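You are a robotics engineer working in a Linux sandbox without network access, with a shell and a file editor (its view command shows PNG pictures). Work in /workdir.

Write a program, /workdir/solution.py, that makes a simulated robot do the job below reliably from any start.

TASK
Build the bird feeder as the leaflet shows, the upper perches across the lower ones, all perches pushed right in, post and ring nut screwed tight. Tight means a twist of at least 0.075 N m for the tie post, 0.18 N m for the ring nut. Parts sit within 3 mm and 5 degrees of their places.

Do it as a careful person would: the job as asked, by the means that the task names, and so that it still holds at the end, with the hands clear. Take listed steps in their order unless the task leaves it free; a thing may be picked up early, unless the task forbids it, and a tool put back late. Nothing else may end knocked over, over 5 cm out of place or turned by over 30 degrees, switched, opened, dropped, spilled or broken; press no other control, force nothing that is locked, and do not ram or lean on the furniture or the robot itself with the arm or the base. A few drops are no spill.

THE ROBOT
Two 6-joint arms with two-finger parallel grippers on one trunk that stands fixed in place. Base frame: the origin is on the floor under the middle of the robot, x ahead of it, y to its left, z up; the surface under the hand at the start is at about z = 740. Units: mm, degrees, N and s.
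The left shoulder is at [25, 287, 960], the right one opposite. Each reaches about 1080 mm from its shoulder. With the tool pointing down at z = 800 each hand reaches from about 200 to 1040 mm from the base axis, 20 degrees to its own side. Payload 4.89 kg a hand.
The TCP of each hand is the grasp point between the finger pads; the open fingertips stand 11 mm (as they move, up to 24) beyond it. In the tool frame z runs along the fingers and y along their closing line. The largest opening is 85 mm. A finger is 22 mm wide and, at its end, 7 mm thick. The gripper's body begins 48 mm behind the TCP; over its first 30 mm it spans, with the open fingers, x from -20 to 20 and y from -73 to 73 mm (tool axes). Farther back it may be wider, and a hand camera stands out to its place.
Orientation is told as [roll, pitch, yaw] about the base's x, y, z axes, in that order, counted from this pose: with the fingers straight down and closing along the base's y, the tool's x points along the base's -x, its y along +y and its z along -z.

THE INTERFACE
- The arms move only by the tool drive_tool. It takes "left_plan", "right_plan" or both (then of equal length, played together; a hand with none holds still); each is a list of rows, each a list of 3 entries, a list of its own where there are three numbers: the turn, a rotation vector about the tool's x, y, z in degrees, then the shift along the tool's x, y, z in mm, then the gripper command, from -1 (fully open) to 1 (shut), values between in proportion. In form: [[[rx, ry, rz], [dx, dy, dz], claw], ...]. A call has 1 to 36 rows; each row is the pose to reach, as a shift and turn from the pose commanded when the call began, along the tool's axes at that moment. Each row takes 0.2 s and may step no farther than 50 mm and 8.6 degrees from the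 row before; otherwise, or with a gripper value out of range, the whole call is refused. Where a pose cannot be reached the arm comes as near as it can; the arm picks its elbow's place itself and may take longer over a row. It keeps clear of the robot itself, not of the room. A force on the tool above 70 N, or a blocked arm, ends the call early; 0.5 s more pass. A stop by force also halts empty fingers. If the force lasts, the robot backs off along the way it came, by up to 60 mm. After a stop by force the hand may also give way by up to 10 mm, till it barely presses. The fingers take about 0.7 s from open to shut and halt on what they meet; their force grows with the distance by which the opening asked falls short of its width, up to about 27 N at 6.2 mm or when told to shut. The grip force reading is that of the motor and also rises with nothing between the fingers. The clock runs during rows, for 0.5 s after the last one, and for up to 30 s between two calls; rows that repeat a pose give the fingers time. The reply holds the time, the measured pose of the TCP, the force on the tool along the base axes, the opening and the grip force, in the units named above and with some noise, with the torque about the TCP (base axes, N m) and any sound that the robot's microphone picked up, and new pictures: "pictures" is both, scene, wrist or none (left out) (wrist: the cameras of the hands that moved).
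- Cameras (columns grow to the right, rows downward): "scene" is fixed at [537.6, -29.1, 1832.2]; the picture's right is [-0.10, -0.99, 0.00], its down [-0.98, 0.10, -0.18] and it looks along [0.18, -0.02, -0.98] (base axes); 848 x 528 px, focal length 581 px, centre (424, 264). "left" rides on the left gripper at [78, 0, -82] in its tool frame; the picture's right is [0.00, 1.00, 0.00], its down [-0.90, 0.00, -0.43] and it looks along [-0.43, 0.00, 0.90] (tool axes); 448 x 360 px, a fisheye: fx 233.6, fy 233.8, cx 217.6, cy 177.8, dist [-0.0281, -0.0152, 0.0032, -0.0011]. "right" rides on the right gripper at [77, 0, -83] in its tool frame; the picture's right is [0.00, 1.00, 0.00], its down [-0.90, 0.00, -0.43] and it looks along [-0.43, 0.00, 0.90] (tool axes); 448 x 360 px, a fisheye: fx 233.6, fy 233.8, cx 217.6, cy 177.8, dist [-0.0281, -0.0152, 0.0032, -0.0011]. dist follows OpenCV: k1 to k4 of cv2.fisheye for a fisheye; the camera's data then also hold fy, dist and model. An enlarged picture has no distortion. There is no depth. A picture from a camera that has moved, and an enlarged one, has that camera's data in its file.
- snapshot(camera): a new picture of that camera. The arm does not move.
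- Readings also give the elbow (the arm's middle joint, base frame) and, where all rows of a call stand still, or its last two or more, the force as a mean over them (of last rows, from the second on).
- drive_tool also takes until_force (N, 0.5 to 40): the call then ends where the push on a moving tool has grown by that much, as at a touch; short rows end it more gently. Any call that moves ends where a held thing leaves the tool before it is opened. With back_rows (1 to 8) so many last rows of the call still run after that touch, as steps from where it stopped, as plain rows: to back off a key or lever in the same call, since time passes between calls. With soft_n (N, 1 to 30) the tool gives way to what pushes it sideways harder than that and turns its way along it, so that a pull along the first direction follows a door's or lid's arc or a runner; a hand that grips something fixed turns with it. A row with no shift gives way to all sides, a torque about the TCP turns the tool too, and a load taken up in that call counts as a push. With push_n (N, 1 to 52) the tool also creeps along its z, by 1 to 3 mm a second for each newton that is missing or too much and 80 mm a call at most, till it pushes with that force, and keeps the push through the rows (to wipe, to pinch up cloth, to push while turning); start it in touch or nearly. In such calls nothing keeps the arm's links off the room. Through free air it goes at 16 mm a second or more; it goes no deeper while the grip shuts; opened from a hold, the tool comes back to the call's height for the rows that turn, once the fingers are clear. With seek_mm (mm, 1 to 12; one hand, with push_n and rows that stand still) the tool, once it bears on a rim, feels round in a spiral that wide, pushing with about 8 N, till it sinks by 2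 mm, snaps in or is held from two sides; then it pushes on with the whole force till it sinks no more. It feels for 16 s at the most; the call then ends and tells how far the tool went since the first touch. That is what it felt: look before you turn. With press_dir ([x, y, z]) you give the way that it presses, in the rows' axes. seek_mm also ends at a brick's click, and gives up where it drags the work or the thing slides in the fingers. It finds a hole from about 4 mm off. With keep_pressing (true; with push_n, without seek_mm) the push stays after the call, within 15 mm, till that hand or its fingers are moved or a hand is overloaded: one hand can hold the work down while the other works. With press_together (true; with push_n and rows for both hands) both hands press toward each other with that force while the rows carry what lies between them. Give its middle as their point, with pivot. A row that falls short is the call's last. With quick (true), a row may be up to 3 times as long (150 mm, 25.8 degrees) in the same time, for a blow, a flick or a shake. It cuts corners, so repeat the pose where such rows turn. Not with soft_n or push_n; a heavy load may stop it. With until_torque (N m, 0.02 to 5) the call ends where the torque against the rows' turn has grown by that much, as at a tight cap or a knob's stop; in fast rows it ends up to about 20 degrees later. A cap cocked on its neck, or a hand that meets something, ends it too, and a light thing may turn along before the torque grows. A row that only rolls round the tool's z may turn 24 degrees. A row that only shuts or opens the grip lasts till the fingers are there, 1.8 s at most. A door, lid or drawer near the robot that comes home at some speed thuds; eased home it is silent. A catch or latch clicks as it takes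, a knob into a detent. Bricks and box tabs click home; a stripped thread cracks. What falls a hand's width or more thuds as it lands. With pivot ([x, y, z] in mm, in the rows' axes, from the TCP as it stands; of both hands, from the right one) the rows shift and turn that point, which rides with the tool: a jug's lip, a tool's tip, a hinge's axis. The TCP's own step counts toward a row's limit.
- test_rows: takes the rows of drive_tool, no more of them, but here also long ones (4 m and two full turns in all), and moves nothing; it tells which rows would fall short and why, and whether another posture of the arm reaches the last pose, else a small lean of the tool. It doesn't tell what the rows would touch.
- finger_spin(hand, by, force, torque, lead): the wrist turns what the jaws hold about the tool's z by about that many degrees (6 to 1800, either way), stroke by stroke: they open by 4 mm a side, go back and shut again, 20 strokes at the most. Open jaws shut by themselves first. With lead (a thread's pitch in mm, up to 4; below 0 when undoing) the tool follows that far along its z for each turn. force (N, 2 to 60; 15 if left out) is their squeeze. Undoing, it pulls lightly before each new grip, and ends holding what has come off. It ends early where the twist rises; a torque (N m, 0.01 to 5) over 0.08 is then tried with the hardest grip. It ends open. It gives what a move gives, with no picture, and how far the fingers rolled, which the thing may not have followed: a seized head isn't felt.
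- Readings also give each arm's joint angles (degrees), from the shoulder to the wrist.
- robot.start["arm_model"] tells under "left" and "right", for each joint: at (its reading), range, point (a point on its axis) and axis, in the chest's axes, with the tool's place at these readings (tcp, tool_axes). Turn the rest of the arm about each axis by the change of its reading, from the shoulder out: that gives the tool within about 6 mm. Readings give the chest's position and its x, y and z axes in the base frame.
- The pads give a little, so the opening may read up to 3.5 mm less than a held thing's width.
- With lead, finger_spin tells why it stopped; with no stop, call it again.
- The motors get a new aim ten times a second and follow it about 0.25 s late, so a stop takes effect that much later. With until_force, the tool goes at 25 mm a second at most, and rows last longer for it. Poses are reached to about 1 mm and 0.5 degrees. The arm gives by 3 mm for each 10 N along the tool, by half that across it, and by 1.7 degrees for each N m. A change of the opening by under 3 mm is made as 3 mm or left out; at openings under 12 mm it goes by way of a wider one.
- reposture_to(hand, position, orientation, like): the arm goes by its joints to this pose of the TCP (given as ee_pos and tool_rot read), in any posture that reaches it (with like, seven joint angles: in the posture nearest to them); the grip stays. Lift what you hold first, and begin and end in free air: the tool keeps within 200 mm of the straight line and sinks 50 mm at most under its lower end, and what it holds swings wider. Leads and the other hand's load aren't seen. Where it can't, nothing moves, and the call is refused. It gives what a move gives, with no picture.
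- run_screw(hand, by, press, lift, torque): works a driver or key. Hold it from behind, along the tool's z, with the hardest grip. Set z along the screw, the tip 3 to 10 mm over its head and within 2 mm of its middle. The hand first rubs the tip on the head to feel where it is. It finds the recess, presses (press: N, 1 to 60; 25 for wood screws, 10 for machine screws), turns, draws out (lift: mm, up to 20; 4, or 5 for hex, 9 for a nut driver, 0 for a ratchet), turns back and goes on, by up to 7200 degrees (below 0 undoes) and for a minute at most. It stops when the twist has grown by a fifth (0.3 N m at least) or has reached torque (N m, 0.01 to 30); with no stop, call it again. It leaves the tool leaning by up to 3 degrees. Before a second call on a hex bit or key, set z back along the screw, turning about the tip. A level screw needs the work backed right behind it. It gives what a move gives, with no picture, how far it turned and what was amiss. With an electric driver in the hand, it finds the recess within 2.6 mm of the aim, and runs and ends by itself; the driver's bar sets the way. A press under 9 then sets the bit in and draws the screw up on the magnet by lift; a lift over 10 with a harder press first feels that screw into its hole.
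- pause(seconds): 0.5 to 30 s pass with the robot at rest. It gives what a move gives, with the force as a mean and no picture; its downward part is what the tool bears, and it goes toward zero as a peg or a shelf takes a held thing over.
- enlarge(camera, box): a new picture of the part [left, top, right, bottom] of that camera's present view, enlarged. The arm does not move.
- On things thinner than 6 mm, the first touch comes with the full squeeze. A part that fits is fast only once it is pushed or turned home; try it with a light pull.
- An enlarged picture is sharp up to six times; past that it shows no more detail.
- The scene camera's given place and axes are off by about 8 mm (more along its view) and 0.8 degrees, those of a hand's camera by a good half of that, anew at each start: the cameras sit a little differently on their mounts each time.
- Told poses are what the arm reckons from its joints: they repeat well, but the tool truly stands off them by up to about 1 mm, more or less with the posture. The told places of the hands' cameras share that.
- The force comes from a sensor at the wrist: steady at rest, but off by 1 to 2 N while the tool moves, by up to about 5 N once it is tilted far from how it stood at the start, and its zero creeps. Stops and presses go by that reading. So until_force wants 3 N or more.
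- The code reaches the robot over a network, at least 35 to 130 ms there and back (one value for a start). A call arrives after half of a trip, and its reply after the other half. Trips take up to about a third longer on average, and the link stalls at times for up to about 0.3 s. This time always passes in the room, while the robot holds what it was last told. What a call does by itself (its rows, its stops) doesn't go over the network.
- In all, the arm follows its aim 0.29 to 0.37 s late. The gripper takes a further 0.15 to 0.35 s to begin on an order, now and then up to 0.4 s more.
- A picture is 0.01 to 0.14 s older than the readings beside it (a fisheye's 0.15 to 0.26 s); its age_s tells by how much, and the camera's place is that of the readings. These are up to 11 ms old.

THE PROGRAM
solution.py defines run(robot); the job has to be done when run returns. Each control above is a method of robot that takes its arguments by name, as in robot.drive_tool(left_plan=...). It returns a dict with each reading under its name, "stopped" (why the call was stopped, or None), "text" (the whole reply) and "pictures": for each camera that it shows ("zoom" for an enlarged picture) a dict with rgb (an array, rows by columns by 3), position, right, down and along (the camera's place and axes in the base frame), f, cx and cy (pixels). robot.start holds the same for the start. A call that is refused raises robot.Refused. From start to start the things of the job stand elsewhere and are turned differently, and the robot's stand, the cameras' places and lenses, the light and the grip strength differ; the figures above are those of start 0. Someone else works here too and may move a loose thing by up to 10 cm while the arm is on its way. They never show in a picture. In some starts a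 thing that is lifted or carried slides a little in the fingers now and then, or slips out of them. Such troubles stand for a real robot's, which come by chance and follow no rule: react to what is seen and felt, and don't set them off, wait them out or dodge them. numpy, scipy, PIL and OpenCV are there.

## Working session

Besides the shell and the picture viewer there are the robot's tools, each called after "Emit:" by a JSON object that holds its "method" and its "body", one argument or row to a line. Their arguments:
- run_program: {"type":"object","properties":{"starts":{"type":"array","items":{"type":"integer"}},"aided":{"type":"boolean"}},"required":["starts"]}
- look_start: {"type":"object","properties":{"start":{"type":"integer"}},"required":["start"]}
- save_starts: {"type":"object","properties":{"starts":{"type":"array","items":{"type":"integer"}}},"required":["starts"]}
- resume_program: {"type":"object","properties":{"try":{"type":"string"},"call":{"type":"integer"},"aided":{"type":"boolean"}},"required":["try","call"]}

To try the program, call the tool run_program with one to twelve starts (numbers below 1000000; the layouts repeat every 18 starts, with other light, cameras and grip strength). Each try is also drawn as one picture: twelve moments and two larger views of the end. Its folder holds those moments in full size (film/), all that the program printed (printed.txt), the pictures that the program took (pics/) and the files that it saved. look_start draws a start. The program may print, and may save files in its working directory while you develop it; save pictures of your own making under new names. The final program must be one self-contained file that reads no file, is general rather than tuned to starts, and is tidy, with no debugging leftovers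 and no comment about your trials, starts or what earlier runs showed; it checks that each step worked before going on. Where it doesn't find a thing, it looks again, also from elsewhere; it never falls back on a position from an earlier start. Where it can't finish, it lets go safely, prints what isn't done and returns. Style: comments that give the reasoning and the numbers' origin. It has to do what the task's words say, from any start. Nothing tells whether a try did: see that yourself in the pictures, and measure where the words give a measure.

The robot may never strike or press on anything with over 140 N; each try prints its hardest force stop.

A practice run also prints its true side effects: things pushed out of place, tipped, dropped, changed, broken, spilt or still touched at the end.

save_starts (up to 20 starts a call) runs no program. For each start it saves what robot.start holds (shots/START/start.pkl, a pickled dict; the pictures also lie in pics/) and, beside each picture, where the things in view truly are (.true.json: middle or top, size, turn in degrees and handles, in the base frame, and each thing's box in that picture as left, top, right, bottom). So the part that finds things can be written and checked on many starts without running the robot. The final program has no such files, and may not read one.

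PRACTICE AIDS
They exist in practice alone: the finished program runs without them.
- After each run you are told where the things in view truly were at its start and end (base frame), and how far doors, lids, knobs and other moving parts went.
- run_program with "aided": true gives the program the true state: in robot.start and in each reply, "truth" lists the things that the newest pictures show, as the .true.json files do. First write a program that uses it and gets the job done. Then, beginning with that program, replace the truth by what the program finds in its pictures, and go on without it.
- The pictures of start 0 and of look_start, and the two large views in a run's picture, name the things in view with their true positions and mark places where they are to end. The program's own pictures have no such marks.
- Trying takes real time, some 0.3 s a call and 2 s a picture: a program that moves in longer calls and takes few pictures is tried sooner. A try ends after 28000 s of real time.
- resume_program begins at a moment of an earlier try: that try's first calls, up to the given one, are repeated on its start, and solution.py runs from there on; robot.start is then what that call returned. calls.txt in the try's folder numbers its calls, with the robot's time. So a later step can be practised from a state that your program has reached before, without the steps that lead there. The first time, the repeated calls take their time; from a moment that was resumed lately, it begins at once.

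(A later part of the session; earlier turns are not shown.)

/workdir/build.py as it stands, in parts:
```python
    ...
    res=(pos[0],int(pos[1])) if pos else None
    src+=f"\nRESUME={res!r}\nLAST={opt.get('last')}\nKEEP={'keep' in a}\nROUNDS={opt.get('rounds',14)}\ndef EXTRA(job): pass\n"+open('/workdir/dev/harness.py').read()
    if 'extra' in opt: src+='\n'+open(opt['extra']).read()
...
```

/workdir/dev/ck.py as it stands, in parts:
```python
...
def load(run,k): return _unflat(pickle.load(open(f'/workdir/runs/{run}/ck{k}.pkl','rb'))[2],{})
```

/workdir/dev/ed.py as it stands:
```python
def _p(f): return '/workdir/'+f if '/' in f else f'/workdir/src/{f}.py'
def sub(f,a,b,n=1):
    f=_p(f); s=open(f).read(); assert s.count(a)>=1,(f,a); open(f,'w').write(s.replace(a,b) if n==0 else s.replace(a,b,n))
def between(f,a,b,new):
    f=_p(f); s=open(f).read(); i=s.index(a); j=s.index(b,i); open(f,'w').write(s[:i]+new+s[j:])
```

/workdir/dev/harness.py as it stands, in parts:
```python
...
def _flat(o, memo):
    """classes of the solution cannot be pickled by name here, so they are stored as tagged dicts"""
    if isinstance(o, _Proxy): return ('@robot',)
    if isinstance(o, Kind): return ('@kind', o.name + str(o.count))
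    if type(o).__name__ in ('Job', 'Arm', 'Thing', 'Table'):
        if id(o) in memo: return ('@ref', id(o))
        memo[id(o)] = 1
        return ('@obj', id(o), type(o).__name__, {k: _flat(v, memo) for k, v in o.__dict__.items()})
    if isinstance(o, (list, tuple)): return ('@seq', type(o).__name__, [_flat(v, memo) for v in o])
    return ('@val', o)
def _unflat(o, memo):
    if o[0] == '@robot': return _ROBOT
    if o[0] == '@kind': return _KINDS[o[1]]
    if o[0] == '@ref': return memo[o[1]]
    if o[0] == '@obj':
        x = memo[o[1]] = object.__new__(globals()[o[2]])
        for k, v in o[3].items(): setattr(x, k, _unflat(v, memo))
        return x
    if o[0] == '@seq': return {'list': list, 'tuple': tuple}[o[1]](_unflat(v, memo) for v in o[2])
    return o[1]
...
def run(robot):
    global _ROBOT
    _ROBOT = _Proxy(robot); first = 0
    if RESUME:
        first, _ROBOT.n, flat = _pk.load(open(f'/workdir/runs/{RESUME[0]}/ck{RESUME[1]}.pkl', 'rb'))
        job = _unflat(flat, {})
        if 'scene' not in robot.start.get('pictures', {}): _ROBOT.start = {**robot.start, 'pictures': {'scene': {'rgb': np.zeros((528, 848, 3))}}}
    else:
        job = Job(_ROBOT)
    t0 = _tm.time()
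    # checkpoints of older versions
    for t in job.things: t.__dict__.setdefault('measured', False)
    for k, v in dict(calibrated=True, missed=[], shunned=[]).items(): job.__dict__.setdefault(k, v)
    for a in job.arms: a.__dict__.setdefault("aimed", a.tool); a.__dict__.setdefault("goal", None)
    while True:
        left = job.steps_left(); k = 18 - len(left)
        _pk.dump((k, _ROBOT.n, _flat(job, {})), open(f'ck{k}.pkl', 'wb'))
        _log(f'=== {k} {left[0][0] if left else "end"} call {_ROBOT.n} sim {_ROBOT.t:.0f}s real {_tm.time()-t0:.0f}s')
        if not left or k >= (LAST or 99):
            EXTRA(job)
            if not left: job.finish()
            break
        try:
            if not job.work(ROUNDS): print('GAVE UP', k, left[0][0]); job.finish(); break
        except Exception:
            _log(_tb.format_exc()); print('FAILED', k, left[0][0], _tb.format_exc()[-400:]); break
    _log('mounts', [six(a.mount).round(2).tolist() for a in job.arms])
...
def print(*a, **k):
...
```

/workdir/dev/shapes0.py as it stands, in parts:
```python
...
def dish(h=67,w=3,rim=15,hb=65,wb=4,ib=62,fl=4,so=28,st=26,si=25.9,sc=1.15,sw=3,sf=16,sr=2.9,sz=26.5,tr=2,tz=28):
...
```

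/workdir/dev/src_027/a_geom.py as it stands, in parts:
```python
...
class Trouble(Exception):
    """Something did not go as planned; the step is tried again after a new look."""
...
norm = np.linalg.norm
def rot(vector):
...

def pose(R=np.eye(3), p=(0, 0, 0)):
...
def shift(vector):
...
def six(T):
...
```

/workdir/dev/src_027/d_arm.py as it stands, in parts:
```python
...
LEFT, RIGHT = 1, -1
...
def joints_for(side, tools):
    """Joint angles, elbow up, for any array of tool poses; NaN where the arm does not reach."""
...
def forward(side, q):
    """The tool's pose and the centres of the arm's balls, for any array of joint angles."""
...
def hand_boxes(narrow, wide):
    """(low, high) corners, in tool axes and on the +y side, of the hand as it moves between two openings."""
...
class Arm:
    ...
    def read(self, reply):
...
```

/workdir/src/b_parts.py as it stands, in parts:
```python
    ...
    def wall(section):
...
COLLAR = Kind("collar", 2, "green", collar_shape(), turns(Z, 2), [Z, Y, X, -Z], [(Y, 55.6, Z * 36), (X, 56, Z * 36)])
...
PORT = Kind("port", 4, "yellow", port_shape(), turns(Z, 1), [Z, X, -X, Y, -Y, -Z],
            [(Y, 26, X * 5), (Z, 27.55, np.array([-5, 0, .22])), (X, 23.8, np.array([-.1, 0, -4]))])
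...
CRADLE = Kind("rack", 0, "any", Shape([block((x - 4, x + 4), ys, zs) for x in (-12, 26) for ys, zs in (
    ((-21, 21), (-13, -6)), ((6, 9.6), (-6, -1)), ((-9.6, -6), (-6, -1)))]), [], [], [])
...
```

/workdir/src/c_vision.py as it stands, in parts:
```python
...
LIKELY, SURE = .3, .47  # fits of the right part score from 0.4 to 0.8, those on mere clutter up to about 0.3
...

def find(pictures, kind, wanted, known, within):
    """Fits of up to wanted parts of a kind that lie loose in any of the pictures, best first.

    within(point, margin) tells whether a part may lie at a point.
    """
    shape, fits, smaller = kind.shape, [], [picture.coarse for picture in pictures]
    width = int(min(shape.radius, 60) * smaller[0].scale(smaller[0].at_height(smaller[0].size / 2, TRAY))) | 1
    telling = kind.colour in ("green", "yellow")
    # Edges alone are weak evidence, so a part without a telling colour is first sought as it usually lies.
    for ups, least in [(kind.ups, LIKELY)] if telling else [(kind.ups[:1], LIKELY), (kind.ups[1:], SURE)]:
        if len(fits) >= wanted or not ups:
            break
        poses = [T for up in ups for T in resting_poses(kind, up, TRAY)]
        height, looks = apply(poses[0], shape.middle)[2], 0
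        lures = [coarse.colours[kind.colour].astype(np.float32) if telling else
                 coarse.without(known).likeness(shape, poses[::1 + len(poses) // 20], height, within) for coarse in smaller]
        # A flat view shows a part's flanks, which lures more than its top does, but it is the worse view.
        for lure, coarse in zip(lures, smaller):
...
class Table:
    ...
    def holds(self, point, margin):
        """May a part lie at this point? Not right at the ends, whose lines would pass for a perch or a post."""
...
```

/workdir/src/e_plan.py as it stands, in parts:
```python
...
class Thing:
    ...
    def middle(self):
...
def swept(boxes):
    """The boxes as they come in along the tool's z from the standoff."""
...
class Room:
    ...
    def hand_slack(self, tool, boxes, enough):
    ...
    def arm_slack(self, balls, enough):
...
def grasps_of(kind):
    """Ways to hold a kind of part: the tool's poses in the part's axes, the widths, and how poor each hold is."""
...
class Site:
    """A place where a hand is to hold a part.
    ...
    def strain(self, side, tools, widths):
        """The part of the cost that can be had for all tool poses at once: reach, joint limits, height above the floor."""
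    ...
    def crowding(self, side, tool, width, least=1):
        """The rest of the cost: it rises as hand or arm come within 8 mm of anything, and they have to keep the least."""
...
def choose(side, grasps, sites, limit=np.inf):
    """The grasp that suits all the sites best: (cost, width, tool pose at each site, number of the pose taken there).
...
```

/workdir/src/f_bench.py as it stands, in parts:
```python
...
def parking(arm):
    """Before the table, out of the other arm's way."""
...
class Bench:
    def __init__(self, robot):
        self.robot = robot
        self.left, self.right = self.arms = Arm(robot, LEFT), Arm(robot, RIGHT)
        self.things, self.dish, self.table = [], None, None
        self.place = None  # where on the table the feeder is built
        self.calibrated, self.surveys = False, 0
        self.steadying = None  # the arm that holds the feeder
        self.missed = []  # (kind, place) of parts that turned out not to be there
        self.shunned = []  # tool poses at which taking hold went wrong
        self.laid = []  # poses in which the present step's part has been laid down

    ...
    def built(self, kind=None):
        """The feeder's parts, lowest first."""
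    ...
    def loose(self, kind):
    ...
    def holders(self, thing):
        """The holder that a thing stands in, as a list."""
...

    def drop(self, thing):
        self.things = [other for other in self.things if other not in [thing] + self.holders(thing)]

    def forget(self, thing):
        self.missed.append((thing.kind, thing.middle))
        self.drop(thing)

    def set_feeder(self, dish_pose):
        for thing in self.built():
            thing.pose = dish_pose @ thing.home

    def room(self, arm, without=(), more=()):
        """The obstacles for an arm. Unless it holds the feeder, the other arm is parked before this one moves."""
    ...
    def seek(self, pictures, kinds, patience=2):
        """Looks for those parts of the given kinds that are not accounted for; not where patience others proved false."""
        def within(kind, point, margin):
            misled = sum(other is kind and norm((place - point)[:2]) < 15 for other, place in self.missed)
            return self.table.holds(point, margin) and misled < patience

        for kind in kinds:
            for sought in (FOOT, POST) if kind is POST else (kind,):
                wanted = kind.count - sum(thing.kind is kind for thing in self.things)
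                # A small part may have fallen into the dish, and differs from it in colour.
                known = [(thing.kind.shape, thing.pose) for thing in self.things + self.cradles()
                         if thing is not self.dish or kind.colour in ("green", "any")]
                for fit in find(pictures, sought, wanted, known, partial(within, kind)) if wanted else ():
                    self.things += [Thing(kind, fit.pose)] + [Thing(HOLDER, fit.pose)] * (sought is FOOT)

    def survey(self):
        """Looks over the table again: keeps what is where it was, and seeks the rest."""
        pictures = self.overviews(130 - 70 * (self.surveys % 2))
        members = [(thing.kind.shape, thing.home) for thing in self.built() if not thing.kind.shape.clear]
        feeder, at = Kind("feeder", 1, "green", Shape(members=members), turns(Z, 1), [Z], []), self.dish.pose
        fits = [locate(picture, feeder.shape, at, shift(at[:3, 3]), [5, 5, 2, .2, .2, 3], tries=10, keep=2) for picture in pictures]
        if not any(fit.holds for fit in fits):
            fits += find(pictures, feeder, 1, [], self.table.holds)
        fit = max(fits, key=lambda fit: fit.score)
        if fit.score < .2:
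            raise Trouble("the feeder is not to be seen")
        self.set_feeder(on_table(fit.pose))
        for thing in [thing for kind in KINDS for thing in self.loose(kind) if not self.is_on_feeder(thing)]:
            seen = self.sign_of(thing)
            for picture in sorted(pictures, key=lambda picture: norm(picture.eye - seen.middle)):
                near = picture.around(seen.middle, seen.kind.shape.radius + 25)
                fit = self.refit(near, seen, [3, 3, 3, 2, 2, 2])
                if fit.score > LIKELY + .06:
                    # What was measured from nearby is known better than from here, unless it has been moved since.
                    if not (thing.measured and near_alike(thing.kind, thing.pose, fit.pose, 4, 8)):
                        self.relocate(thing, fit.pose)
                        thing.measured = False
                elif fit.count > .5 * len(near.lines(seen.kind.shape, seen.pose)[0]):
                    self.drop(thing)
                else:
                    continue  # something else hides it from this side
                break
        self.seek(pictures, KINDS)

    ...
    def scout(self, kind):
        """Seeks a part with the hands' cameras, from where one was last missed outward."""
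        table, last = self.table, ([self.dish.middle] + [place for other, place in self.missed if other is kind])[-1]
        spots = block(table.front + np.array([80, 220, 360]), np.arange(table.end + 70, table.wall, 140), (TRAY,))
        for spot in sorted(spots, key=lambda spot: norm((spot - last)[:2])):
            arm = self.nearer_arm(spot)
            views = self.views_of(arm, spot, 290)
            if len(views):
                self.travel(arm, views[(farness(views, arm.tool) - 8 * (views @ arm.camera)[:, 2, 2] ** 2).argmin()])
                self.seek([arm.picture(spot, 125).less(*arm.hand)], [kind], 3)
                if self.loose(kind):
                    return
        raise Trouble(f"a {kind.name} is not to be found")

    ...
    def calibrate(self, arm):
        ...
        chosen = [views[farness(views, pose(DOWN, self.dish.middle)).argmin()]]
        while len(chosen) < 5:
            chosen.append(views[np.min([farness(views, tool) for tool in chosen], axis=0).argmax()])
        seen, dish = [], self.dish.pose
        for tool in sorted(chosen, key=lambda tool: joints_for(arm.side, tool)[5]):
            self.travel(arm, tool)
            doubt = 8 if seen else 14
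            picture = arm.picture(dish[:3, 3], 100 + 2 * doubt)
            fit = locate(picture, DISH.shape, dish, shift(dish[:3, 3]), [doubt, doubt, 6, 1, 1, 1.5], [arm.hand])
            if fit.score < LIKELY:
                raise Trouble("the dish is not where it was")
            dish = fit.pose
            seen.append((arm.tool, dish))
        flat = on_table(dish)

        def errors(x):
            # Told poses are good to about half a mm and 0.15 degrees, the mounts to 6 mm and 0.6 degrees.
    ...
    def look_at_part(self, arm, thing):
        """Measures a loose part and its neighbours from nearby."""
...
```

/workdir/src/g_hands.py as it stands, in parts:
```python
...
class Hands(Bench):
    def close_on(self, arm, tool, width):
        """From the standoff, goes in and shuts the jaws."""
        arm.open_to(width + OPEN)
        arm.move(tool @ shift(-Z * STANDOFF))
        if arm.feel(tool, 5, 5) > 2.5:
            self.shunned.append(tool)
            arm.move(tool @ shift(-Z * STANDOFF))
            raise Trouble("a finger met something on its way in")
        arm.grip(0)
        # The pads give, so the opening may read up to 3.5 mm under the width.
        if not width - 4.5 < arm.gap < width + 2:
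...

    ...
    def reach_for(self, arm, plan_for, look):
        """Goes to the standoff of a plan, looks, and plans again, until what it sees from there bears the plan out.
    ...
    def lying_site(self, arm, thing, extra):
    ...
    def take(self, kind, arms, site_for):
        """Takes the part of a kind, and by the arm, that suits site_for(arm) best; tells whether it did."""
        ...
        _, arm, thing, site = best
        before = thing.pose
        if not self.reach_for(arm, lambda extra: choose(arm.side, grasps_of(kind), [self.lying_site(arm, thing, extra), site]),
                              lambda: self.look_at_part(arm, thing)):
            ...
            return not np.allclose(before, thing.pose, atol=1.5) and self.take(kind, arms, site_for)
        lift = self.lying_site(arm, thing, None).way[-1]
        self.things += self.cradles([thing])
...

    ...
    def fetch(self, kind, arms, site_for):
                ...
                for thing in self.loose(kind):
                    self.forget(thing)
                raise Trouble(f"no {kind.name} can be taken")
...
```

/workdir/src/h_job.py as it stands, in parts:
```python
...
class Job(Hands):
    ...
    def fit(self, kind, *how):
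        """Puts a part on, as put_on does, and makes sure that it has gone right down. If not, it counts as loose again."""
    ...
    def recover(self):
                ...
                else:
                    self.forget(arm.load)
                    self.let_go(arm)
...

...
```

```bash
cd /workdir && cat > dev/e1.py <<'E'
exec(open('/workdir/dev/ed.py').read())
sub('f_bench','[doubt, doubt, 6, 1, 1, 1.5], [arm.hand])','[doubt, doubt, 9, .7, .7, 1.5], [arm.hand], 60, 10)')
sub('f_bench','''        self.missed = []  # (kind, place) of parts that turned out not to be there
''','''        self.lost = {}  # for a kind, where one of its parts was before it went missing
        self.mistaken = []  # (kind, place) of what was taken for a part, and did not bear that out
''')
between('f_bench','    def drop(self','    def set_feeder','''    def lose(self, thing):
        self.lost[thing.kind] = thing.middle
        self.things = [other for other in self.things if other not in [thing] + self.holders(thing)]

    def reject(self, thing):
        self.mistaken.append((thing.kind, thing.middle))
        self.lose(thing)

''')
sub('f_bench','for other, place in self.missed)\n            return','for other, place in self.mistaken)\n            return')
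sub('f_bench','self.drop(thing)','self.lose(thing)')
sub('f_bench','self.forget(thing)','self.reject(thing)')
sub('f_bench','''([self.dish.middle] + [place for other, place in self.missed if other is kind])[-1]''','self.lost.setdefault(kind, self.dish.middle)')
sub('f_bench','partial(within, kind)) if wanted','partial(within, kind), kind in self.lost) if wanted')
sub('c_vision','def find(pictures, kind, wanted, known, within):','def find(pictures, kind, wanted, known, within, upset=False):')
sub('c_vision','''    within(point, margin) tells whether a part may lie at a point.
''','''    within(point, margin) tells whether a part may lie at a point. upset: one may have fallen or been knocked over.
''')
sub('c_vision','[(kind.ups[:1], LIKELY), (kind.ups[1:], SURE)]:','[(kind.ups[:1], LIKELY), (kind.ups[1:] * upset, SURE)]:')
sub('g_hands','self.forget(thing)','self.reject(thing)')
sub('h_job','self.forget(thing)','self.lose(thing)')
sub('h_job','self.forget(arm.load)','self.lose(arm.load)')
sub('g_hands','''    def close_on(self, arm, tool, width):
        """From the standoff, goes in and shuts the jaws."""''','''    def close_on(self, arm, tool, width):
        """From the standoff, goes in and shuts the jaws."""''')
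sub('dev/harness.py','missed=[], shunned=[]','mistaken=[], lost={}, shunned=[]')
sub('dev/harness.py',"    if isinstance(o, (list, tuple)): return","    if isinstance(o, dict) and any(isinstance(k, Kind) for k in o): return ('@dict', [_flat(v, memo) for v in o.items()])\n    if isinstance(o, (list, tuple)): return")
for f in ('dev/harness.py','dev/ck.py'):
    sub(f,"    if o[0] == '@seq'","    if o[0] == '@dict': return dict(_unflat(v, memo) for v in o[1])\n    if o[0] == '@seq'")
E
python3 dev/e1.py; grep -n "forget\|missed" src/*.py
```

```text
src/f_bench.py:199:        """Seeks a part with the hands' cameras, from where one was last missed outward."""
```

```bash
cd /workdir && cat > dev/e1.py <<'E'
exec(open('/workdir/dev/ed.py').read())
sub('f_bench','''    def set_feeder''','''    def misled(self, kind, point):
        return sum(other is kind and norm((place - point)[:2]) < 15 for other, place in self.mistaken)

    def set_feeder''')
between('f_bench','''            misled = sum(''','''
        for kind in kinds''','''            return self.table.holds(point, margin) and self.misled(kind, point) < patience
''')
sub('f_bench','''                if fit.score > LIKELY + .06:
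''','''                if fit.score > LIKELY + .06 and self.misled(thing.kind, thing.middle) < 2:
''')
sub('f_bench','''        raise Trouble(f"a {kind.name} is not to be found")''','''        self.mistaken.clear()  # what was given up may have been the part after all
        raise Trouble(f"a {kind.name} is not to be found")''')
sub('f_bench','from where one was last missed outward','from where one went missing outward')
between('g_hands','''        before = thing.pose
''','''        lift = self.lying''','''        before, misgrips = thing.pose, len(self.shunned)
        try:
            if not self.reach_for(arm, lambda extra: choose(arm.side, grasps_of(kind), [self.lying_site(arm, thing, extra), site]),
                                  lambda: self.look_at_part(arm, thing)):
                # Seen from nearby it lies otherwise, so the choice is open again.
                return not np.allclose(before, thing.pose, atol=1.5) and self.take(kind, arms, site_for)
        finally:
            self.mistaken += [(kind, thing.middle)] * (len(self.shunned) - misgrips)
''')
E
python3 dev/e1.py; python3 build.py dev; python3 -c "import solution"; rm -f log.txt; cp -r src dev/src_029
```

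```text
(no output)
```

Emit:
{"method": "run_program", "body": {
  "starts": [145,147,148,150],
  "aided": true
}}

```text
start 145: the program ran to its end; ended at 1534 s after 640 calls; force stops 0; side effects: none; picture: runs/029_start145/film.png
truly, at the start (base frame, mm): seed dish middle [840.0, 73.0, 754.0], turned -106.0 degrees; port collar middle [913.0, 413.0, 781.0], turned 11.0 degrees; feeding port middle [730.0, 230.0, 763.0], turned 174.0 degrees; perch middle [720.0, -168.0, 762.0], turned -90.0 degrees; feeding port middle [691.0, 357.0, 763.0], turned -174.0 degrees; perch middle [762.0, -168.0, 762.0], turned -90.0 degrees; seed tube middle [754.0, 339.0, 769.0], turned 15.0 degrees; port collar middle [1007.0, 316.0, 772.0], turned 3.0 degrees; feeding port middle [781.0, 443.0, 763.0], turned 22.0 degrees; perch middle [804.0, -168.0, 762.0], turned -90.0 degrees; feeding port middle [857.0, 255.0, 763.0], turned 50.0 degrees; perch middle [846.0, -168.0, 762.0], turned -90.0 degrees; seed tube middle [787.0, 220.0, 769.0], turned -176.0 degrees; feeder roof middle [993.0, -260.0, 765.0], turned -21.0 degrees; rain washer middle [859.0, -352.0, 753.0], turned 176.0 degrees; tie post middle [820.0, -328.0, 866.0], turned -90.0 degrees
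truly, at the end (base frame, mm): seed dish middle [713.0, 19.0, 754.0], turned 89.0 degrees; port collar middle [713.0, 20.0, 878.0], turned 90.0 degrees; feeding port middle [680.0, 20.0, 800.0], turned 179.0 degrees; perch middle [664.0, 20.0, 775.0], turned -180.0 degrees; feeding port middle [746.0, 19.0, 800.0], turned -1.0 degrees; perch middle [762.0, 18.0, 775.0], turned -2.0 degrees; seed tube middle [713.0, 20.0, 922.0], turned 0.0 degrees; port collar middle [713.0, 20.0, 790.0], turned 179.0 degrees; feeding port middle [712.0, -13.0, 888.0], turned -90.0 degrees; perch middle [712.0, 69.0, 863.0], turned 91.0 degrees; feeding port middle [713.0, 53.0, 888.0], turned 90.0 degrees; perch middle [712.0, -29.0, 863.0], turned -91.0 degrees; seed tube middle [713.0, 20.0, 834.0], turned -90.0 degrees; feeder roof middle [713.0, 20.0, 953.0], turned 0.0 degrees; rain washer middle [713.0, 19.0, 975.0], turned -153.0 degrees; tie post middle [713.0, 19.0, 873.0], turned 167.0 degrees
port 4: the jaws shut to 0 mm on a part of 26 mm

start 147: the program ran to its end; ended at 1314 s after 598 calls; force stops 0; side effects: none; picture: runs/029_start147/film.png
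truly, at the start (base frame, mm): seed dish middle [805.0, 1.0, 754.0], turned -91.0 degrees; port collar middle [926.0, 395.0, 776.0], turned 50.0 degrees; feeding port middle [686.0, 369.0, 763.0], turned -108.0 degrees; perch middle [667.0, -194.0, 762.0], turned -84.0 degrees; feeding port middle [755.0, 207.0, 763.0], turned -26.0 degrees; perch middle [709.0, -190.0, 762.0], turned -84.0 degrees; seed tube middle [744.0, 306.0, 769.0], turned -94.0 degrees; port collar middle [932.0, 210.0, 777.0], turned -13.0 degrees; feeding port middle [642.0, 290.0, 763.0], turned 81.0 degrees; perch middle [751.0, -185.0, 762.0], turned -84.0 degrees; feeding port middle [671.0, 410.0, 763.0], turned 92.0 degrees; perch middle [793.0, -181.0, 762.0], turned -84.0 degrees; seed tube middle [662.0, 127.0, 760.0], turned -171.0 degrees; feeder roof middle [911.0, -270.0, 767.0], turned -160.0 degrees; rain washer middle [717.0, -332.0, 753.0], turned 76.0 degrees; tie post middle [784.0, -342.0, 866.0], turned -84.0 degrees
truly, at the end (base frame, mm): seed dish middle [701.0, -10.0, 754.0], turned -90.0 degrees; port collar middle [701.0, -9.0, 878.0], turned -90.0 degrees; feeding port middle [700.0, -43.0, 888.0], turned -90.0 degrees; perch middle [750.0, -10.0, 775.0], turned -1.0 degrees; feeding port middle [703.0, 227.0, 761.0], turned 120.0 degrees; perch middle [709.0, -190.0, 762.0], turned -84.0 degrees; seed tube middle [701.0, -10.0, 834.0], turned 180.0 degrees; port collar middle [701.0, -10.0, 790.0], turned 0.0 degrees; feeding port middle [734.0, -10.0, 800.0], turned 0.0 degrees; perch middle [650.0, -10.0, 775.0], turned 180.0 degrees; feeding port middle [667.0, -10.0, 800.0], turned -180.0 degrees; perch middle [793.0, -181.0, 762.0], turned -84.0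 degrees; seed tube middle [662.0, 127.0, 760.0], turned -171.0 degrees; feeder roof middle [911.0, -270.0, 767.0], turned -160.0 degrees; rain washer middle [717.0, -332.0, 753.0], turned 76.0 degrees; tie post middle [701.0, -10.0, 873.0], turned -62.0 degrees
tube 1: the jaws shut to 0 mm on a part of 56 mm
collar 2: the collar slipped out of the left hand
port 4: the port slipped out of the left hand
GAVE UP 11 port 4

start 148: the program ran to its end; ended at 1467 s after 639 calls; force stops 0; side effects: none; picture: runs/029_start148/film.png
truly, at the start (base frame, mm): seed dish middle [791.0, 7.0, 754.0], turned -73.0 degrees; port collar middle [956.0, 430.0, 772.0], turned 99.0 degrees; feeding port middle [789.0, 361.0, 763.0], turned 67.0 degrees; perch middle [663.0, -172.0, 762.0], turned -90.0 degrees; feeding port middle [652.0, 308.0, 763.0], turned -135.0 degrees; perch middle [705.0, -172.0, 762.0], turned -90.0 degrees; seed tube middle [759.0, 432.0, 769.0], turned -145.0 degrees; port collar middle [922.0, 254.0, 778.0], turned -179.0 degrees; feeding port middle [681.0, 253.0, 763.0], turned -61.0 degrees; perch middle [747.0, -172.0, 762.0], turned -90.0 degrees; feeding port middle [828.0, 270.0, 763.0], turned -114.0 degrees; perch middle [789.0, -173.0, 762.0], turned -90.0 degrees; seed tube middle [755.0, 242.0, 769.0], turned 21.0 degrees; feeder roof middle [916.0, -293.0, 767.0], turned -173.0 degrees; rain washer middle [662.0, -346.0, 753.0], turned -77.0 degrees; tie post middle [762.0, -332.0, 866.0], turned -90.0 degrees
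truly, at the end (base frame, mm): seed dish middle [691.0, 16.0, 754.0], turned -90.0 degrees; port collar middle [692.0, 17.0, 878.0], turned -90.0 degrees; feeding port middle [692.0, -17.0, 888.0], turned -90.0 degrees; perch middle [740.0, 15.0, 775.0], turned -1.0 degrees; feeding port middle [724.0, 16.0, 800.0], turned 0.0 degrees; perch middle [642.0, 17.0, 775.0], turned 179.0 degrees; seed tube middle [692.0, 16.0, 922.0], turned 180.0 degrees; port collar middle [691.0, 16.0, 790.0], turned 180.0 degrees; feeding port middle [692.0, 50.0, 888.0], turned 90.0 degrees; perch middle [692.0, 65.0, 863.0], turned 91.0 degrees; feeding port middle [658.0, 16.0, 800.0], turned 180.0 degrees; perch middle [692.0, -32.0, 863.0], turned -89.0 degrees; seed tube middle [691.0, 16.0, 834.0], turned -90.0 degrees; feeder roof middle [691.0, 16.0, 953.0], turned 180.0 degrees; rain washer middle [690.0, 16.0, 975.0], turned -45.0 degrees; tie post middle [691.0, 16.0, 873.0], turned -1.0 degrees
collar 1: a collar is not where it was
port 1: the port slipped out of the left hand

start 150: the program ran to its end; ended at 1298 s after 472 calls; force stops 0; side effects: none; picture: runs/029_start150/film.png
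truly, at the start (base frame, mm): seed dish middle [874.0, -126.0, 754.0], turned -97.0 degrees; port collar middle [910.0, 232.0, 781.0], turned -67.0 degrees; feeding port middle [761.0, 290.0, 763.0], turned -128.0 degrees; perch middle [721.0, -337.0, 762.0], turned -87.0 degrees; feeding port middle [844.0, 19.0, 754.0], turned -100.0 degrees; perch middle [763.0, -334.0, 762.0], turned -87.0 degrees; seed tube middle [801.0, 154.0, 769.0], turned -156.0 degrees; port collar middle [963.0, 59.0, 776.0], turned 79.0 degrees; feeding port middle [833.0, 271.0, 763.0], turned 22.0 degrees; perch middle [805.0, -332.0, 762.0], turned -87.0 degrees; feeding port middle [699.0, 214.0, 763.0], turned -114.0 degrees; perch middle [847.0, -330.0, 762.0], turned -87.0 degrees; seed tube middle [703.0, 64.0, 769.0], turned -132.0 degrees; feeder roof middle [983.0, -424.0, 767.0], turned -16.0 degrees; rain washer middle [788.0, -478.0, 753.0], turned 112.0 degrees; tie post middle [830.0, -490.0, 866.0], turned -87.0 degrees
truly, at the end (base frame, mm): seed dish middle [712.0, -116.0, 754.0], turned -180.0 degrees; port collar middle [713.0, -117.0, 878.0], turned 90.0 degrees; feeding port middle [679.0, -117.0, 800.0], turned -180.0 degrees; perch middle [761.0, -117.0, 775.0], turned -1.0 degrees; feeding port middle [888.0, -7.0, 754.0], turned -60.0 degrees; perch middle [663.0, -117.0, 775.0], turned -180.0 degrees; seed tube middle [801.0, 154.0, 769.0], turned -156.0 degrees; port collar middle [712.0, -117.0, 790.0], turned 0.0 degrees; feeding port middle [713.0, -150.0, 888.0], turned -90.0 degrees; perch middle [805.0, -332.0, 762.0], turned -87.0 degrees; feeding port middle [745.0, -117.0, 800.0], turned 0.0 degrees; perch middle [847.0, -330.0, 762.0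], turned -87.0 degrees; seed tube middle [712.0, -117.0, 834.0], turned -180.0 degrees; feeder roof middle [983.0, -424.0, 767.0], turned -16.0 degrees; rain washer middle [788.0, -478.0, 753.0], turned 112.0 degrees; tie post middle [712.0, -116.0, 873.0], turned -131.0 degrees
GAVE UP 11 port 4
```

```bash
cd /workdir; W=165 ./lg 029_start150 11 | grep -E "plan|fit port|!!!|recog|STOP|===" | head -70
```

```text
=== 11 port 4 call 354 sim 824s real
 plan R 0.1 z[-0. -0. -1.] x[-0.7 -0.7 0. ]
 plan R 0.1 z[-0. -0. -1.] x[-0.7 -0.7 0. ]
 #363 853s r 6 {'until_force': 4} p[712. -116.7 945.7] r[0. -0. -135.] F[-0.4 -0.3 -5.9] g12.8 STOP: the force on the tool changed by as much as was asked
 plan L None
 plan L 10.5 z[-0. -0.3 -1. ] x[-0.2 -1. 0.3] z[-0.2 0.1 -1. ] x[-0.8 0.5 0.3]
 plan R None
 plan L 10.5 z[-0. -0.3 -1. ] x[-0.2 -1. 0.3] z[-0.2 0.1 -1. ] x[-0.8 0.5 0.3]
 #369 fit port 0.64 n416 at [846. 20.2 754.4] moved [0.2 0.4 0.4 -0.1 -0. -0. ] vs truth [2. 1.2 0.4]
 recognised port 0.64 at [846. 20.2 754.4] up [0. 0. 1.]
 #369 fit port 0.64 n414 at [846. 20.2 754. ] moved [-0. -0.1 0.2 -0.1 -0. -0. ] vs truth [2. 1.2 0. ]
 plan L 10.5 z[-0. -0.3 -1. ] x[-0.2 -1. 0.3] z[-0.2 0.1 -1. ] x[-0.8 0.5 0.3]
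 plan L None
 plan L 26.9 z[0.1 -0.2 -1. ] x[0.5 -0.8 0.3]
 #375 895s l 26 {'until_force': 4} p[892.8 -15.3 776.7] r[0. 15. 120.] F[-0.1 1.2 0.9] g26.0 STOP: the force on the tool changed by as much as was asked
 plan L None
 #380 fit port 0.61 n540 at [887.7 -8. 754.9] moved [-0.6 -0.5 0.9 0.1 -0. 1.2] vs truth [-0.3 -0. 0.9]
 recognised port 0.61 at [887.7 -8. 754.9] up [0. 0. 1.]
 #380 fit port 0.58 n541 at [888. -7.9 754.2] moved [-0.1 -0.1 0.4 -0.1 -0.1 -0.1] vs truth [-0. 0.1 0.2]
 plan L None
 plan L 10.5 z[0.1 -0.2 -1. ] x[0.5 -0.8 0.3] z[-0.2 0.1 -1. ] x[-0.8 0.5 0.3]
 plan R None
 plan L 10.5 z[0.1 -0.2 -1. ] x[0.5 -0.8 0.3] z[-0.2 0.1 -1. ] x[-0.8 0.5 0.3]
 #383 fit port 0.66 n437 at [889.9 -7.2 754. ] moved [1.9 0.7 -0.1 0.2 0. 0.2] vs truth [1.9 0.8 0. ]
 recognised port 0.66 at [889.9 -7.2 754. ] up [-0. 0. 1.]
 #383 fit port 0.66 n437 at [889.8 -7.2 753.9] moved [0. -0. 0.1 -0. -0. 0. ] vs truth [1.8 0.8 -0.1]
 plan L 10.7 z[0.1 -0.2 -1. ] x[0.5 -0.8 0.3] z[-0.2 0.1 -1. ] x[-0.8 0.5 0.3]
 plan L None
 plan L 27.1 z[0.2 0.1 -1. ] x[0.8 0.5 0.3]
 #390 958s l 26 {'until_force': 4} p[895.8 -2.7 776.5] r[0. 15. -150.] F[0.3 -0.9 0.9] g26.4 STOP: the force on the tool changed by as much as was asked
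 plan L None
 #395 fit port 0.65 n348 at [886.6 -8.3 754.7] moved [-1.6 -0.5 0.8 0. -0.2 1.9] vs truth [-0.4 -0.3 0.7]
 recognised port 0.55 at [886.6 -8.3 754.7] up [0. -0. 1.]
 #395 fit port 0.63 n348 at [886.8 -8.2 754.2] moved [-0.1 -0.1 0.4 -0. -0. 0. ] vs truth [-0.2 -0.2 0.2]
 plan L None
 plan L 10.9 z[0.2 0.1 -1. ] x[0.8 0.5 0.3] z[-0.2 0.1 -1. ] x[-0.8 0.5 0.3]
 plan R None
 plan L 10.9 z[0.2 0.1 -1. ] x[0.8 0.5 0.3] z[-0.2 0.1 -1. ] x[-0.8 0.5 0.3]
 #398 fit port 0.65 n416 at [888.6 -7.3 753.8] moved [1.8 0.9 -0.3 0. 0.2 0.1] vs truth [1.6 0.7 -0.2]
 recognised port 0.65 at [888.6 -7.3 753.8] up [-0. 0. 1.]
 #398 fit port 0.65 n418 at [888.6 -7.3 753.8] moved [0. -0. -0. -0. 0.1 0. ] vs truth [1.6 0.7 -0.2]
 plan L 11.3 z[0.2 0.1 -1. ] x[0.8 0.5 0.3] z[-0.2 0.1 -1. ] x[-0.8 0.5 0.3]
 plan L None
 plan L 32.2 z[0.1 -0.2 -1. ] x[0.5 -0.8 0.3]
 #405 1020s l 26 {'until_force': 4} p[892. -16.3 775.5] r[-0. 15. 120.] F[-0.5 0.5 1. ] g26.0 STOP: the force on the tool changed by as much as was asked
 plan L None
 #410 fit port 0.78 n256 at [886.7 -7.4 754.6] moved [-1.2 1.1 1.1 -0.1 -0. -1. ] vs truth [-0.3 0.6 0.6]
 recognised port 0.75 at [886.7 -7.4 754.6] up [0. -0. 1.]
 #410 fit port 0.75 n256 at [886.8 -7.5 754. ] moved [-0. 0.1 0.3 -0.1 -0. 0. ] vs truth [-0.2 0.5 0. ]
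 plan L None
 plan L 10.5 z[0.1 -0.2 -1. ] x[0.5 -0.8 0.3] z[-0.2 0.1 -1. ] x[-0.8 0.5 0.3]
 plan R None
 plan L 10.5 z[0.1 -0.2 -1. ] x[0.5 -0.8 0.3] z[-0.2 0.1 -1. ] x[-0.8 0.5 0.3]
 #413 fit port 0.66 n441 at [888.7 -6.7 754.3] moved [1.9 0.7 0.3 0.2 -0. 0.2] vs truth [1.7 1.3 0.3]
 recognised port 0.66 at [888.7 -6.7 754.3] up [-0. 0. 1.]
 #413 fit port 0.65 n443 at [888.6 -6.7 754. ] moved [0. -0.1 0.2 -0. -0. 0. ] vs truth [1.6 1.3 -0. ]
 plan L 10.6 z[0.1 -0.2 -1. ] x[0.5 -0.8 0.3] z[-0.2 0.1 -1. ] x[-0.8 0.5 0.3]
 plan L None
 plan L 32.6 z[0.2 0.1 -1. ] x[0.8 0.5 0.3]
 #420 1083s l 26 {'until_force': 4} p[896.1 -3.8 776. ] r[0. 15. -150.] F[-0.1 -1. 1.1] g26.0 STOP: the force on the tool changed by as much as was asked
 plan L None
 #425 fit port 0.66 n349 at [886.9 -8.8 754.3] moved [-1.1 -0.6 0.6 0.2 0.2 1.8] vs truth [-1.1 0.2 0.3]
 recognised port 0.55 at [886.9 -8.8 754.4] up [0. -0. 1.]
 #425 fit port 0.65 n349 at [887. -8.7 754. ] moved [-0.1 -0.1 0.3 -0. -0. 0. ] vs truth [-1. 0.3 0. ]
 plan L None
 plan L 11.0 z[0.2 0.1 -1. ] x[0.8 0.5 0.3] z[-0.2 0.1 -1. ] x[-0.8 0.5 0.3]
 plan R None
 plan L 11.0 z[0.2 0.1 -1. ] x[0.8 0.5 0.3] z[-0.2 0.1 -1. ] x[-0.8 0.5 0.3]
 #428 fit port 0.66 n452 at [888.9 -8.3 753.9] moved [1.9 0.4 -0.1 -0.2 0.1 0.1] vs truth [0.9 0.7 -0.1]
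 recognised port 0.66 at [888.9 -8.3 753.9] up [-0. -0. 1.]
```

```bash
cd /workdir; W=165 ./lg 029_start147 11 | grep -E "plan|fit port|!!!|recog|STOP|===" | head -60
```

```text
=== 11 port 4 call 461 sim 971s real
 plan R 0.1 z[-0. 0. -1.] x[-0.5 -0.9 -0. ]
 plan R 0.1 z[0. 0. -1.] x[-0.5 -0.9 -0. ]
 #471 999s r 6 {'until_force': 4} p[700.7 -8.4 946. ] r[0. -0. -120.] F[-0.3 0.5 -5.6] g12.9 STOP: the force on the tool changed by as much as was asked
 plan L 5.5 z[-0.2 0.1 -1. ] x[0.9 -0.4 -0.3] z[0. -0.3 -1. ] x[-0. 1. -0.3]
 plan L 5.5 z[-0.2 0.1 -1. ] x[0.9 -0.4 -0.3] z[0. -0.3 -1. ] x[-0. 1. -0.3]
 #477 fit port 0.67 n514 at [755.1 205.9 763.8] moved [1.2 0.3 -0.1 0.1 0.1 0.2] vs truth [0.1 -1.1 0.8]
 recognised port 0.67 at [755.1 205.9 763.8] up [-0. -0. 1.]
 #477 fit port 0.65 n514 at [754.8 206.1 763.4] moved [0.5 -0.2 0.6 -0. -0. -0. ] vs truth [-0.2 -0.9 0.4]
 plan L 5.8 z[-0.2 0.1 -1. ] x[0.9 -0.4 -0.3] z[0. -0.3 -1. ] x[-0. 1. -0.3]
 plan L 0.6 z[0. -0.3 -1. ] x[-0. 1. -0.3]
 #482 1031s l 26 p[736.2 97.2 926.1] r[-6. 4. 4.] F[0.4 0.1 -0.1] g0.0 heard: thud STOP: the held thing left the tool
!!! port 4: the port slipped out of the left hand
 recognised port 0.42 at [852.6 73.4 754.5] up [-1. 0. 0.]
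 recognised port 0.43 at [855.1 73.1 754. ] up [-1. 0. -0.]
 recognised port 0.44 at [855.1 73.2 753.9] up [-1. 0. -0.]
 recognised port 0.43 at [852.7 73.2 753.8] up [-1. -0. 0.]
 recognised port 0.44 at [855. 73.1 754.1] up [-1. 0. -0.]
 recognised port 0.43 at [855.1 73.1 753.9] up [-1. 0. -0.]
 recognised port 0.43 at [852.6 73.5 754.6] up [-1. 0. 0.]
 recognised port 0.43 at [852.7 73.2 753.8] up [-1. -0. 0.]
 recognised port 0.33 at [652.2 -53.1 755.8] up [-0.1 -0.1 -1. ]
 recognised tube 0.40 at [610.8 -274.4 770.8] up [-0.1 0.3 1. ]
 recognised tube 0.39 at [660.6 125.8 760.8] up [-0. -0. 1.]
 plan L None
 #524 fit port 0.60 n240 at [854.2 74.2 752.9] moved [-0.9 1.1 -1.1 3.6 -0.4 -0.1] vs truth [-0.8 0.2 0.9]
 recognised port 0.48 at [853.7 75.1 756.4] up [-1. 0.2 0. ]
 #524 fit port 0.52 n244 at [854.3 73.7 752. ] moved [-0. -0.7 0.1 -0. 0. 0. ] vs truth [-0.7 -0.3 -0. ]
 plan L None
 plan L 34.6 z[-0. 0.1 -1. ] x[0. 1. 0.1] z[0. 0. -1.] x[-1. 0. 0.]
 plan R None
 plan L 34.6 z[-0. 0.1 -1. ] x[0. 1. 0.1] z[0. 0. -1.] x[-1. 0. 0.]
 #527 fit port 0.69 n290 at [854. 73.3 752.5] moved [-0.1 -0.9 -0.4 -3.7 0. -0.1] vs truth [-1. -0.7 0.5]
 recognised port 0.52 at [854. 73.3 752.5] up [-1. 0. -0.]
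 #527 fit port 0.68 n289 at [854. 73.1 752.2] moved [0. 0.1 0.3 0.1 0.1 0. ] vs truth [-1. -0.9 0.2]
 plan L 34.7 z[-0. 0. -1.] x[0. 1. 0.] z[0. 0. -1.] x[-1. 0. 0.]
 plan L None
 plan L 32.7 z[0. 0. -1.] x[-1. 0. -0.]
 #533 1129s l 26 {'until_force': 4} p[704.3 228.2 784.2] r[-0. -0. 0.] F[-0.2 -0.1 0.7] g27.5 STOP: the force on the tool changed by as much as was asked
 plan L None
 #537 fit port 0.71 n234 at [702.4 228.1 763.9] moved [-1.5 -0.1 2.6 4.5 -4.8 -0.4] vs truth [-0.6 0.1 2.9]
 recognised port 0.52 at [702.3 228.1 764.3] up [-1. 0.1 -0.1]
 #537 fit port 0.56 n208 at [702.5 227.4 761. ] moved [-0.4 -0.7 0.1 -0. 0.1 0.1] vs truth [-0.5 -0.6 -0. ]
 plan L None
 plan L 35.0 z[-0.2 0.1 -1. ] x[-1. -0. 0.2] z[-0.1 0.2 -1. ] x[-0.5 0.8 0.3]
 plan R None
 plan L 35.0 z[-0.2 0.1 -1. ] x[-1. -0. 0.2] z[-0.1 0.2 -1. ] x[-0.5 0.8 0.3]
 #539 fit port 0.56 n234 at [701.6 228.4 764.6] moved [-0.8 0.3 0.7 5.2 -4.7 -0.7] vs truth [-1.4 0.4 3.6]
 recognised port 0.55 at [701.6 226.8 762.5] up [-1. -0. -0.]
 #539 fit port 0.66 n304 at [701.6 226.8 762.6] moved [-0. -0. 0. 0. -0. -0.] vs truth [-1.4 -1.2 1.6]
 #539 fit port 0.63 n305 at [702. 226.9 761. ] moved [-0.1 -0. 0.1 0. 0.1 0. ] vs truth [-1. -1.1 0. ]
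 plan L 35.3 z[-0.3 0. -1. ] x[-1. 0. 0.3] z[-0.1 0.2 -1. ] x[-0.5 0.8 0.3]
 plan L None
 plan L 32.8 z[-0.1 0.2 -1. ] x[-0.5 0.8 0.3]
 #545 1162s l 26 {'until_force': 4} p[706.1 224.2 779.1] r[0. 15. -60.] F[-0.3 0.1 1.6] g27.5 STOP: the force on the tool changed by as much as was asked
 plan L None
 #549 fit port 0.69 n237 at [703.1 225.8 763.2] moved [-0.9 -1.8 2.3 -6. -0.4 -0.3] vs truth [-0.9 -1.2 2.2]
 recognised port 0.58 at [703.9 224.6 766.4] up [-1. -0.3 -0. ]
 #549 fit port 0.61 n208 at [703.6 226. 761. ] moved [0.3 0.5 0.1 0. 0. 0.1] vs truth [-0.4 -1. 0. ]
 plan L None
```

```bash
cd /workdir/dev && cat > t1.py <<'E'
from ck import *
j=load('029_start150',11)
print(six(j.dish.pose), [(t.kind.name,t.middle.round()) for t in j.things if t.home is None and t.kind is not CRADLE])
j.set_feeder(pose(rot(Z*-180),[712,-116,740]))
collar=j.built(COLLAR)[1]; wall=max([collar.home@S for S in COLLAR.alike],key=lambda W:(j.dish.pose@W)[1,0]); home=wall@shift([33.17,0,41.55])
arm=j.left; arm.tool=parking(arm); j.right.tool=parking(j.right)
site=Site([j.dish.pose@home],[shift(Z*d) for d in np.linspace(0,43,3)],j.room(arm))
G=grasps_of(PORT); holds,W,poor=G
tools=site.poses[None]@holds[:,None]; st=site.strain(LEFT,tools,W)[:,0]
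cr=np.array([site.crowding(LEFT,tools[g,0],W[g]) if np.isfinite(st[g]) else np.inf for g in range(len(W))])
ok=np.flatnonzero(np.isfinite(cr)); print(len(W),len(ok))
import collections
print(collections.Counter((W[g],*holds[g][:3,2].round(2),holds[g][1,1].round()) for g in ok))
p=j.loose(PORT)[0]
for T in (p.pose, pose(rot(Z*-60),[888,-7,p.pose[2,3]]),pose(rot(Z*30),[888,-7,p.pose[2,3]])):
    p.pose=T; ls=j.lying_site(arm,p,None); tl=ls.poses[None]@holds[:,None]; s2=ls.strain(LEFT,tl,W)[:,0]
    print('pose',six(T),'floor',ls.floor,'strain ok',np.isfinite(s2[ok]).sum())
    for g in ok[np.isfinite(s2[ok])][:400:12]:
        path=ls.path(tl[g,0]); q=joints_for(LEFT,path); b=forward(LEFT,q)[1].reshape(-1,3)
        d,i=ls.room.tree.query(b); k=d.argmin()
        print(' ',g,tl[g,0][:3,2],q[1].round(),'arm',round(ls.room.arm_slack(b,30),1),b[k].round(),ls.room.points[i[k]].round(),'hand',round(ls.room.hand_slack(path[1],swept(hand_boxes(26,37)),8),1))
E
python3 t1.py
```

```text
[ 713.4  -114.73  739.79    0.09    0.    179.95] [('leaflet', array([1144.,  -69.,  870.])), ('roof', array([ 983., -424.,  768.])), ('port', array([846.,  20., 754.])), ('ring nut', array([ 705., -409.,  756.])), ('perch', array([ 805., -333.,  759.])), ('perch', array([ 847., -330.,  759.])), ('holder', array([ 829., -490.,  761.])), ('washer', array([ 788., -479.,  751.])), ('tube', array([802., 154., 769.]))]
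4538 0
Counter()
pose [845.83  19.72 753.68   0.02  -0.11 -99.75] floor 740.1030595144781 strain ok 0
pose [888.    -7.   753.68   0.     0.   -60.  ] floor 740.1331045077886 strain ok 0
pose [888.    -7.   753.68   0.     0.    30.  ] floor 740.1331045077886 strain ok 0
```

```bash
cd /workdir/dev && sed -i 's/rot(Z\*-180),\[712/rot(Z*0),[712/' t1.py && python3 t1.py | cut -c1-220
```

```text
[ 713.4  -114.73  739.79    0.09    0.    179.95] [('leaflet', array([1144.,  -69.,  870.])), ('roof', array([ 983., -424.,  768.])), ('port', array([846.,  20., 754.])), ('ring nut', array([ 705., -409.,  756.])), ('per
4538 19
Counter({(np.float64(26.0), np.float64(-0.26), np.float64(0.0), np.float64(-0.97), np.float64(-1.0)): 9, (np.float64(26.0), np.float64(-0.5), np.float64(0.0), np.float64(-0.87), np.float64(1.0)): 3, (np.float64(26.0), np
pose [845.83  19.72 753.68   0.02  -0.11 -99.75] floor 740.1030595144781 strain ok 0
pose [888.    -7.   753.68   0.     0.   -60.  ] floor 740.1331045077886 strain ok 0
pose [888.    -7.   753.68   0.     0.    30.  ] floor 740.1331045077886 strain ok 0
```

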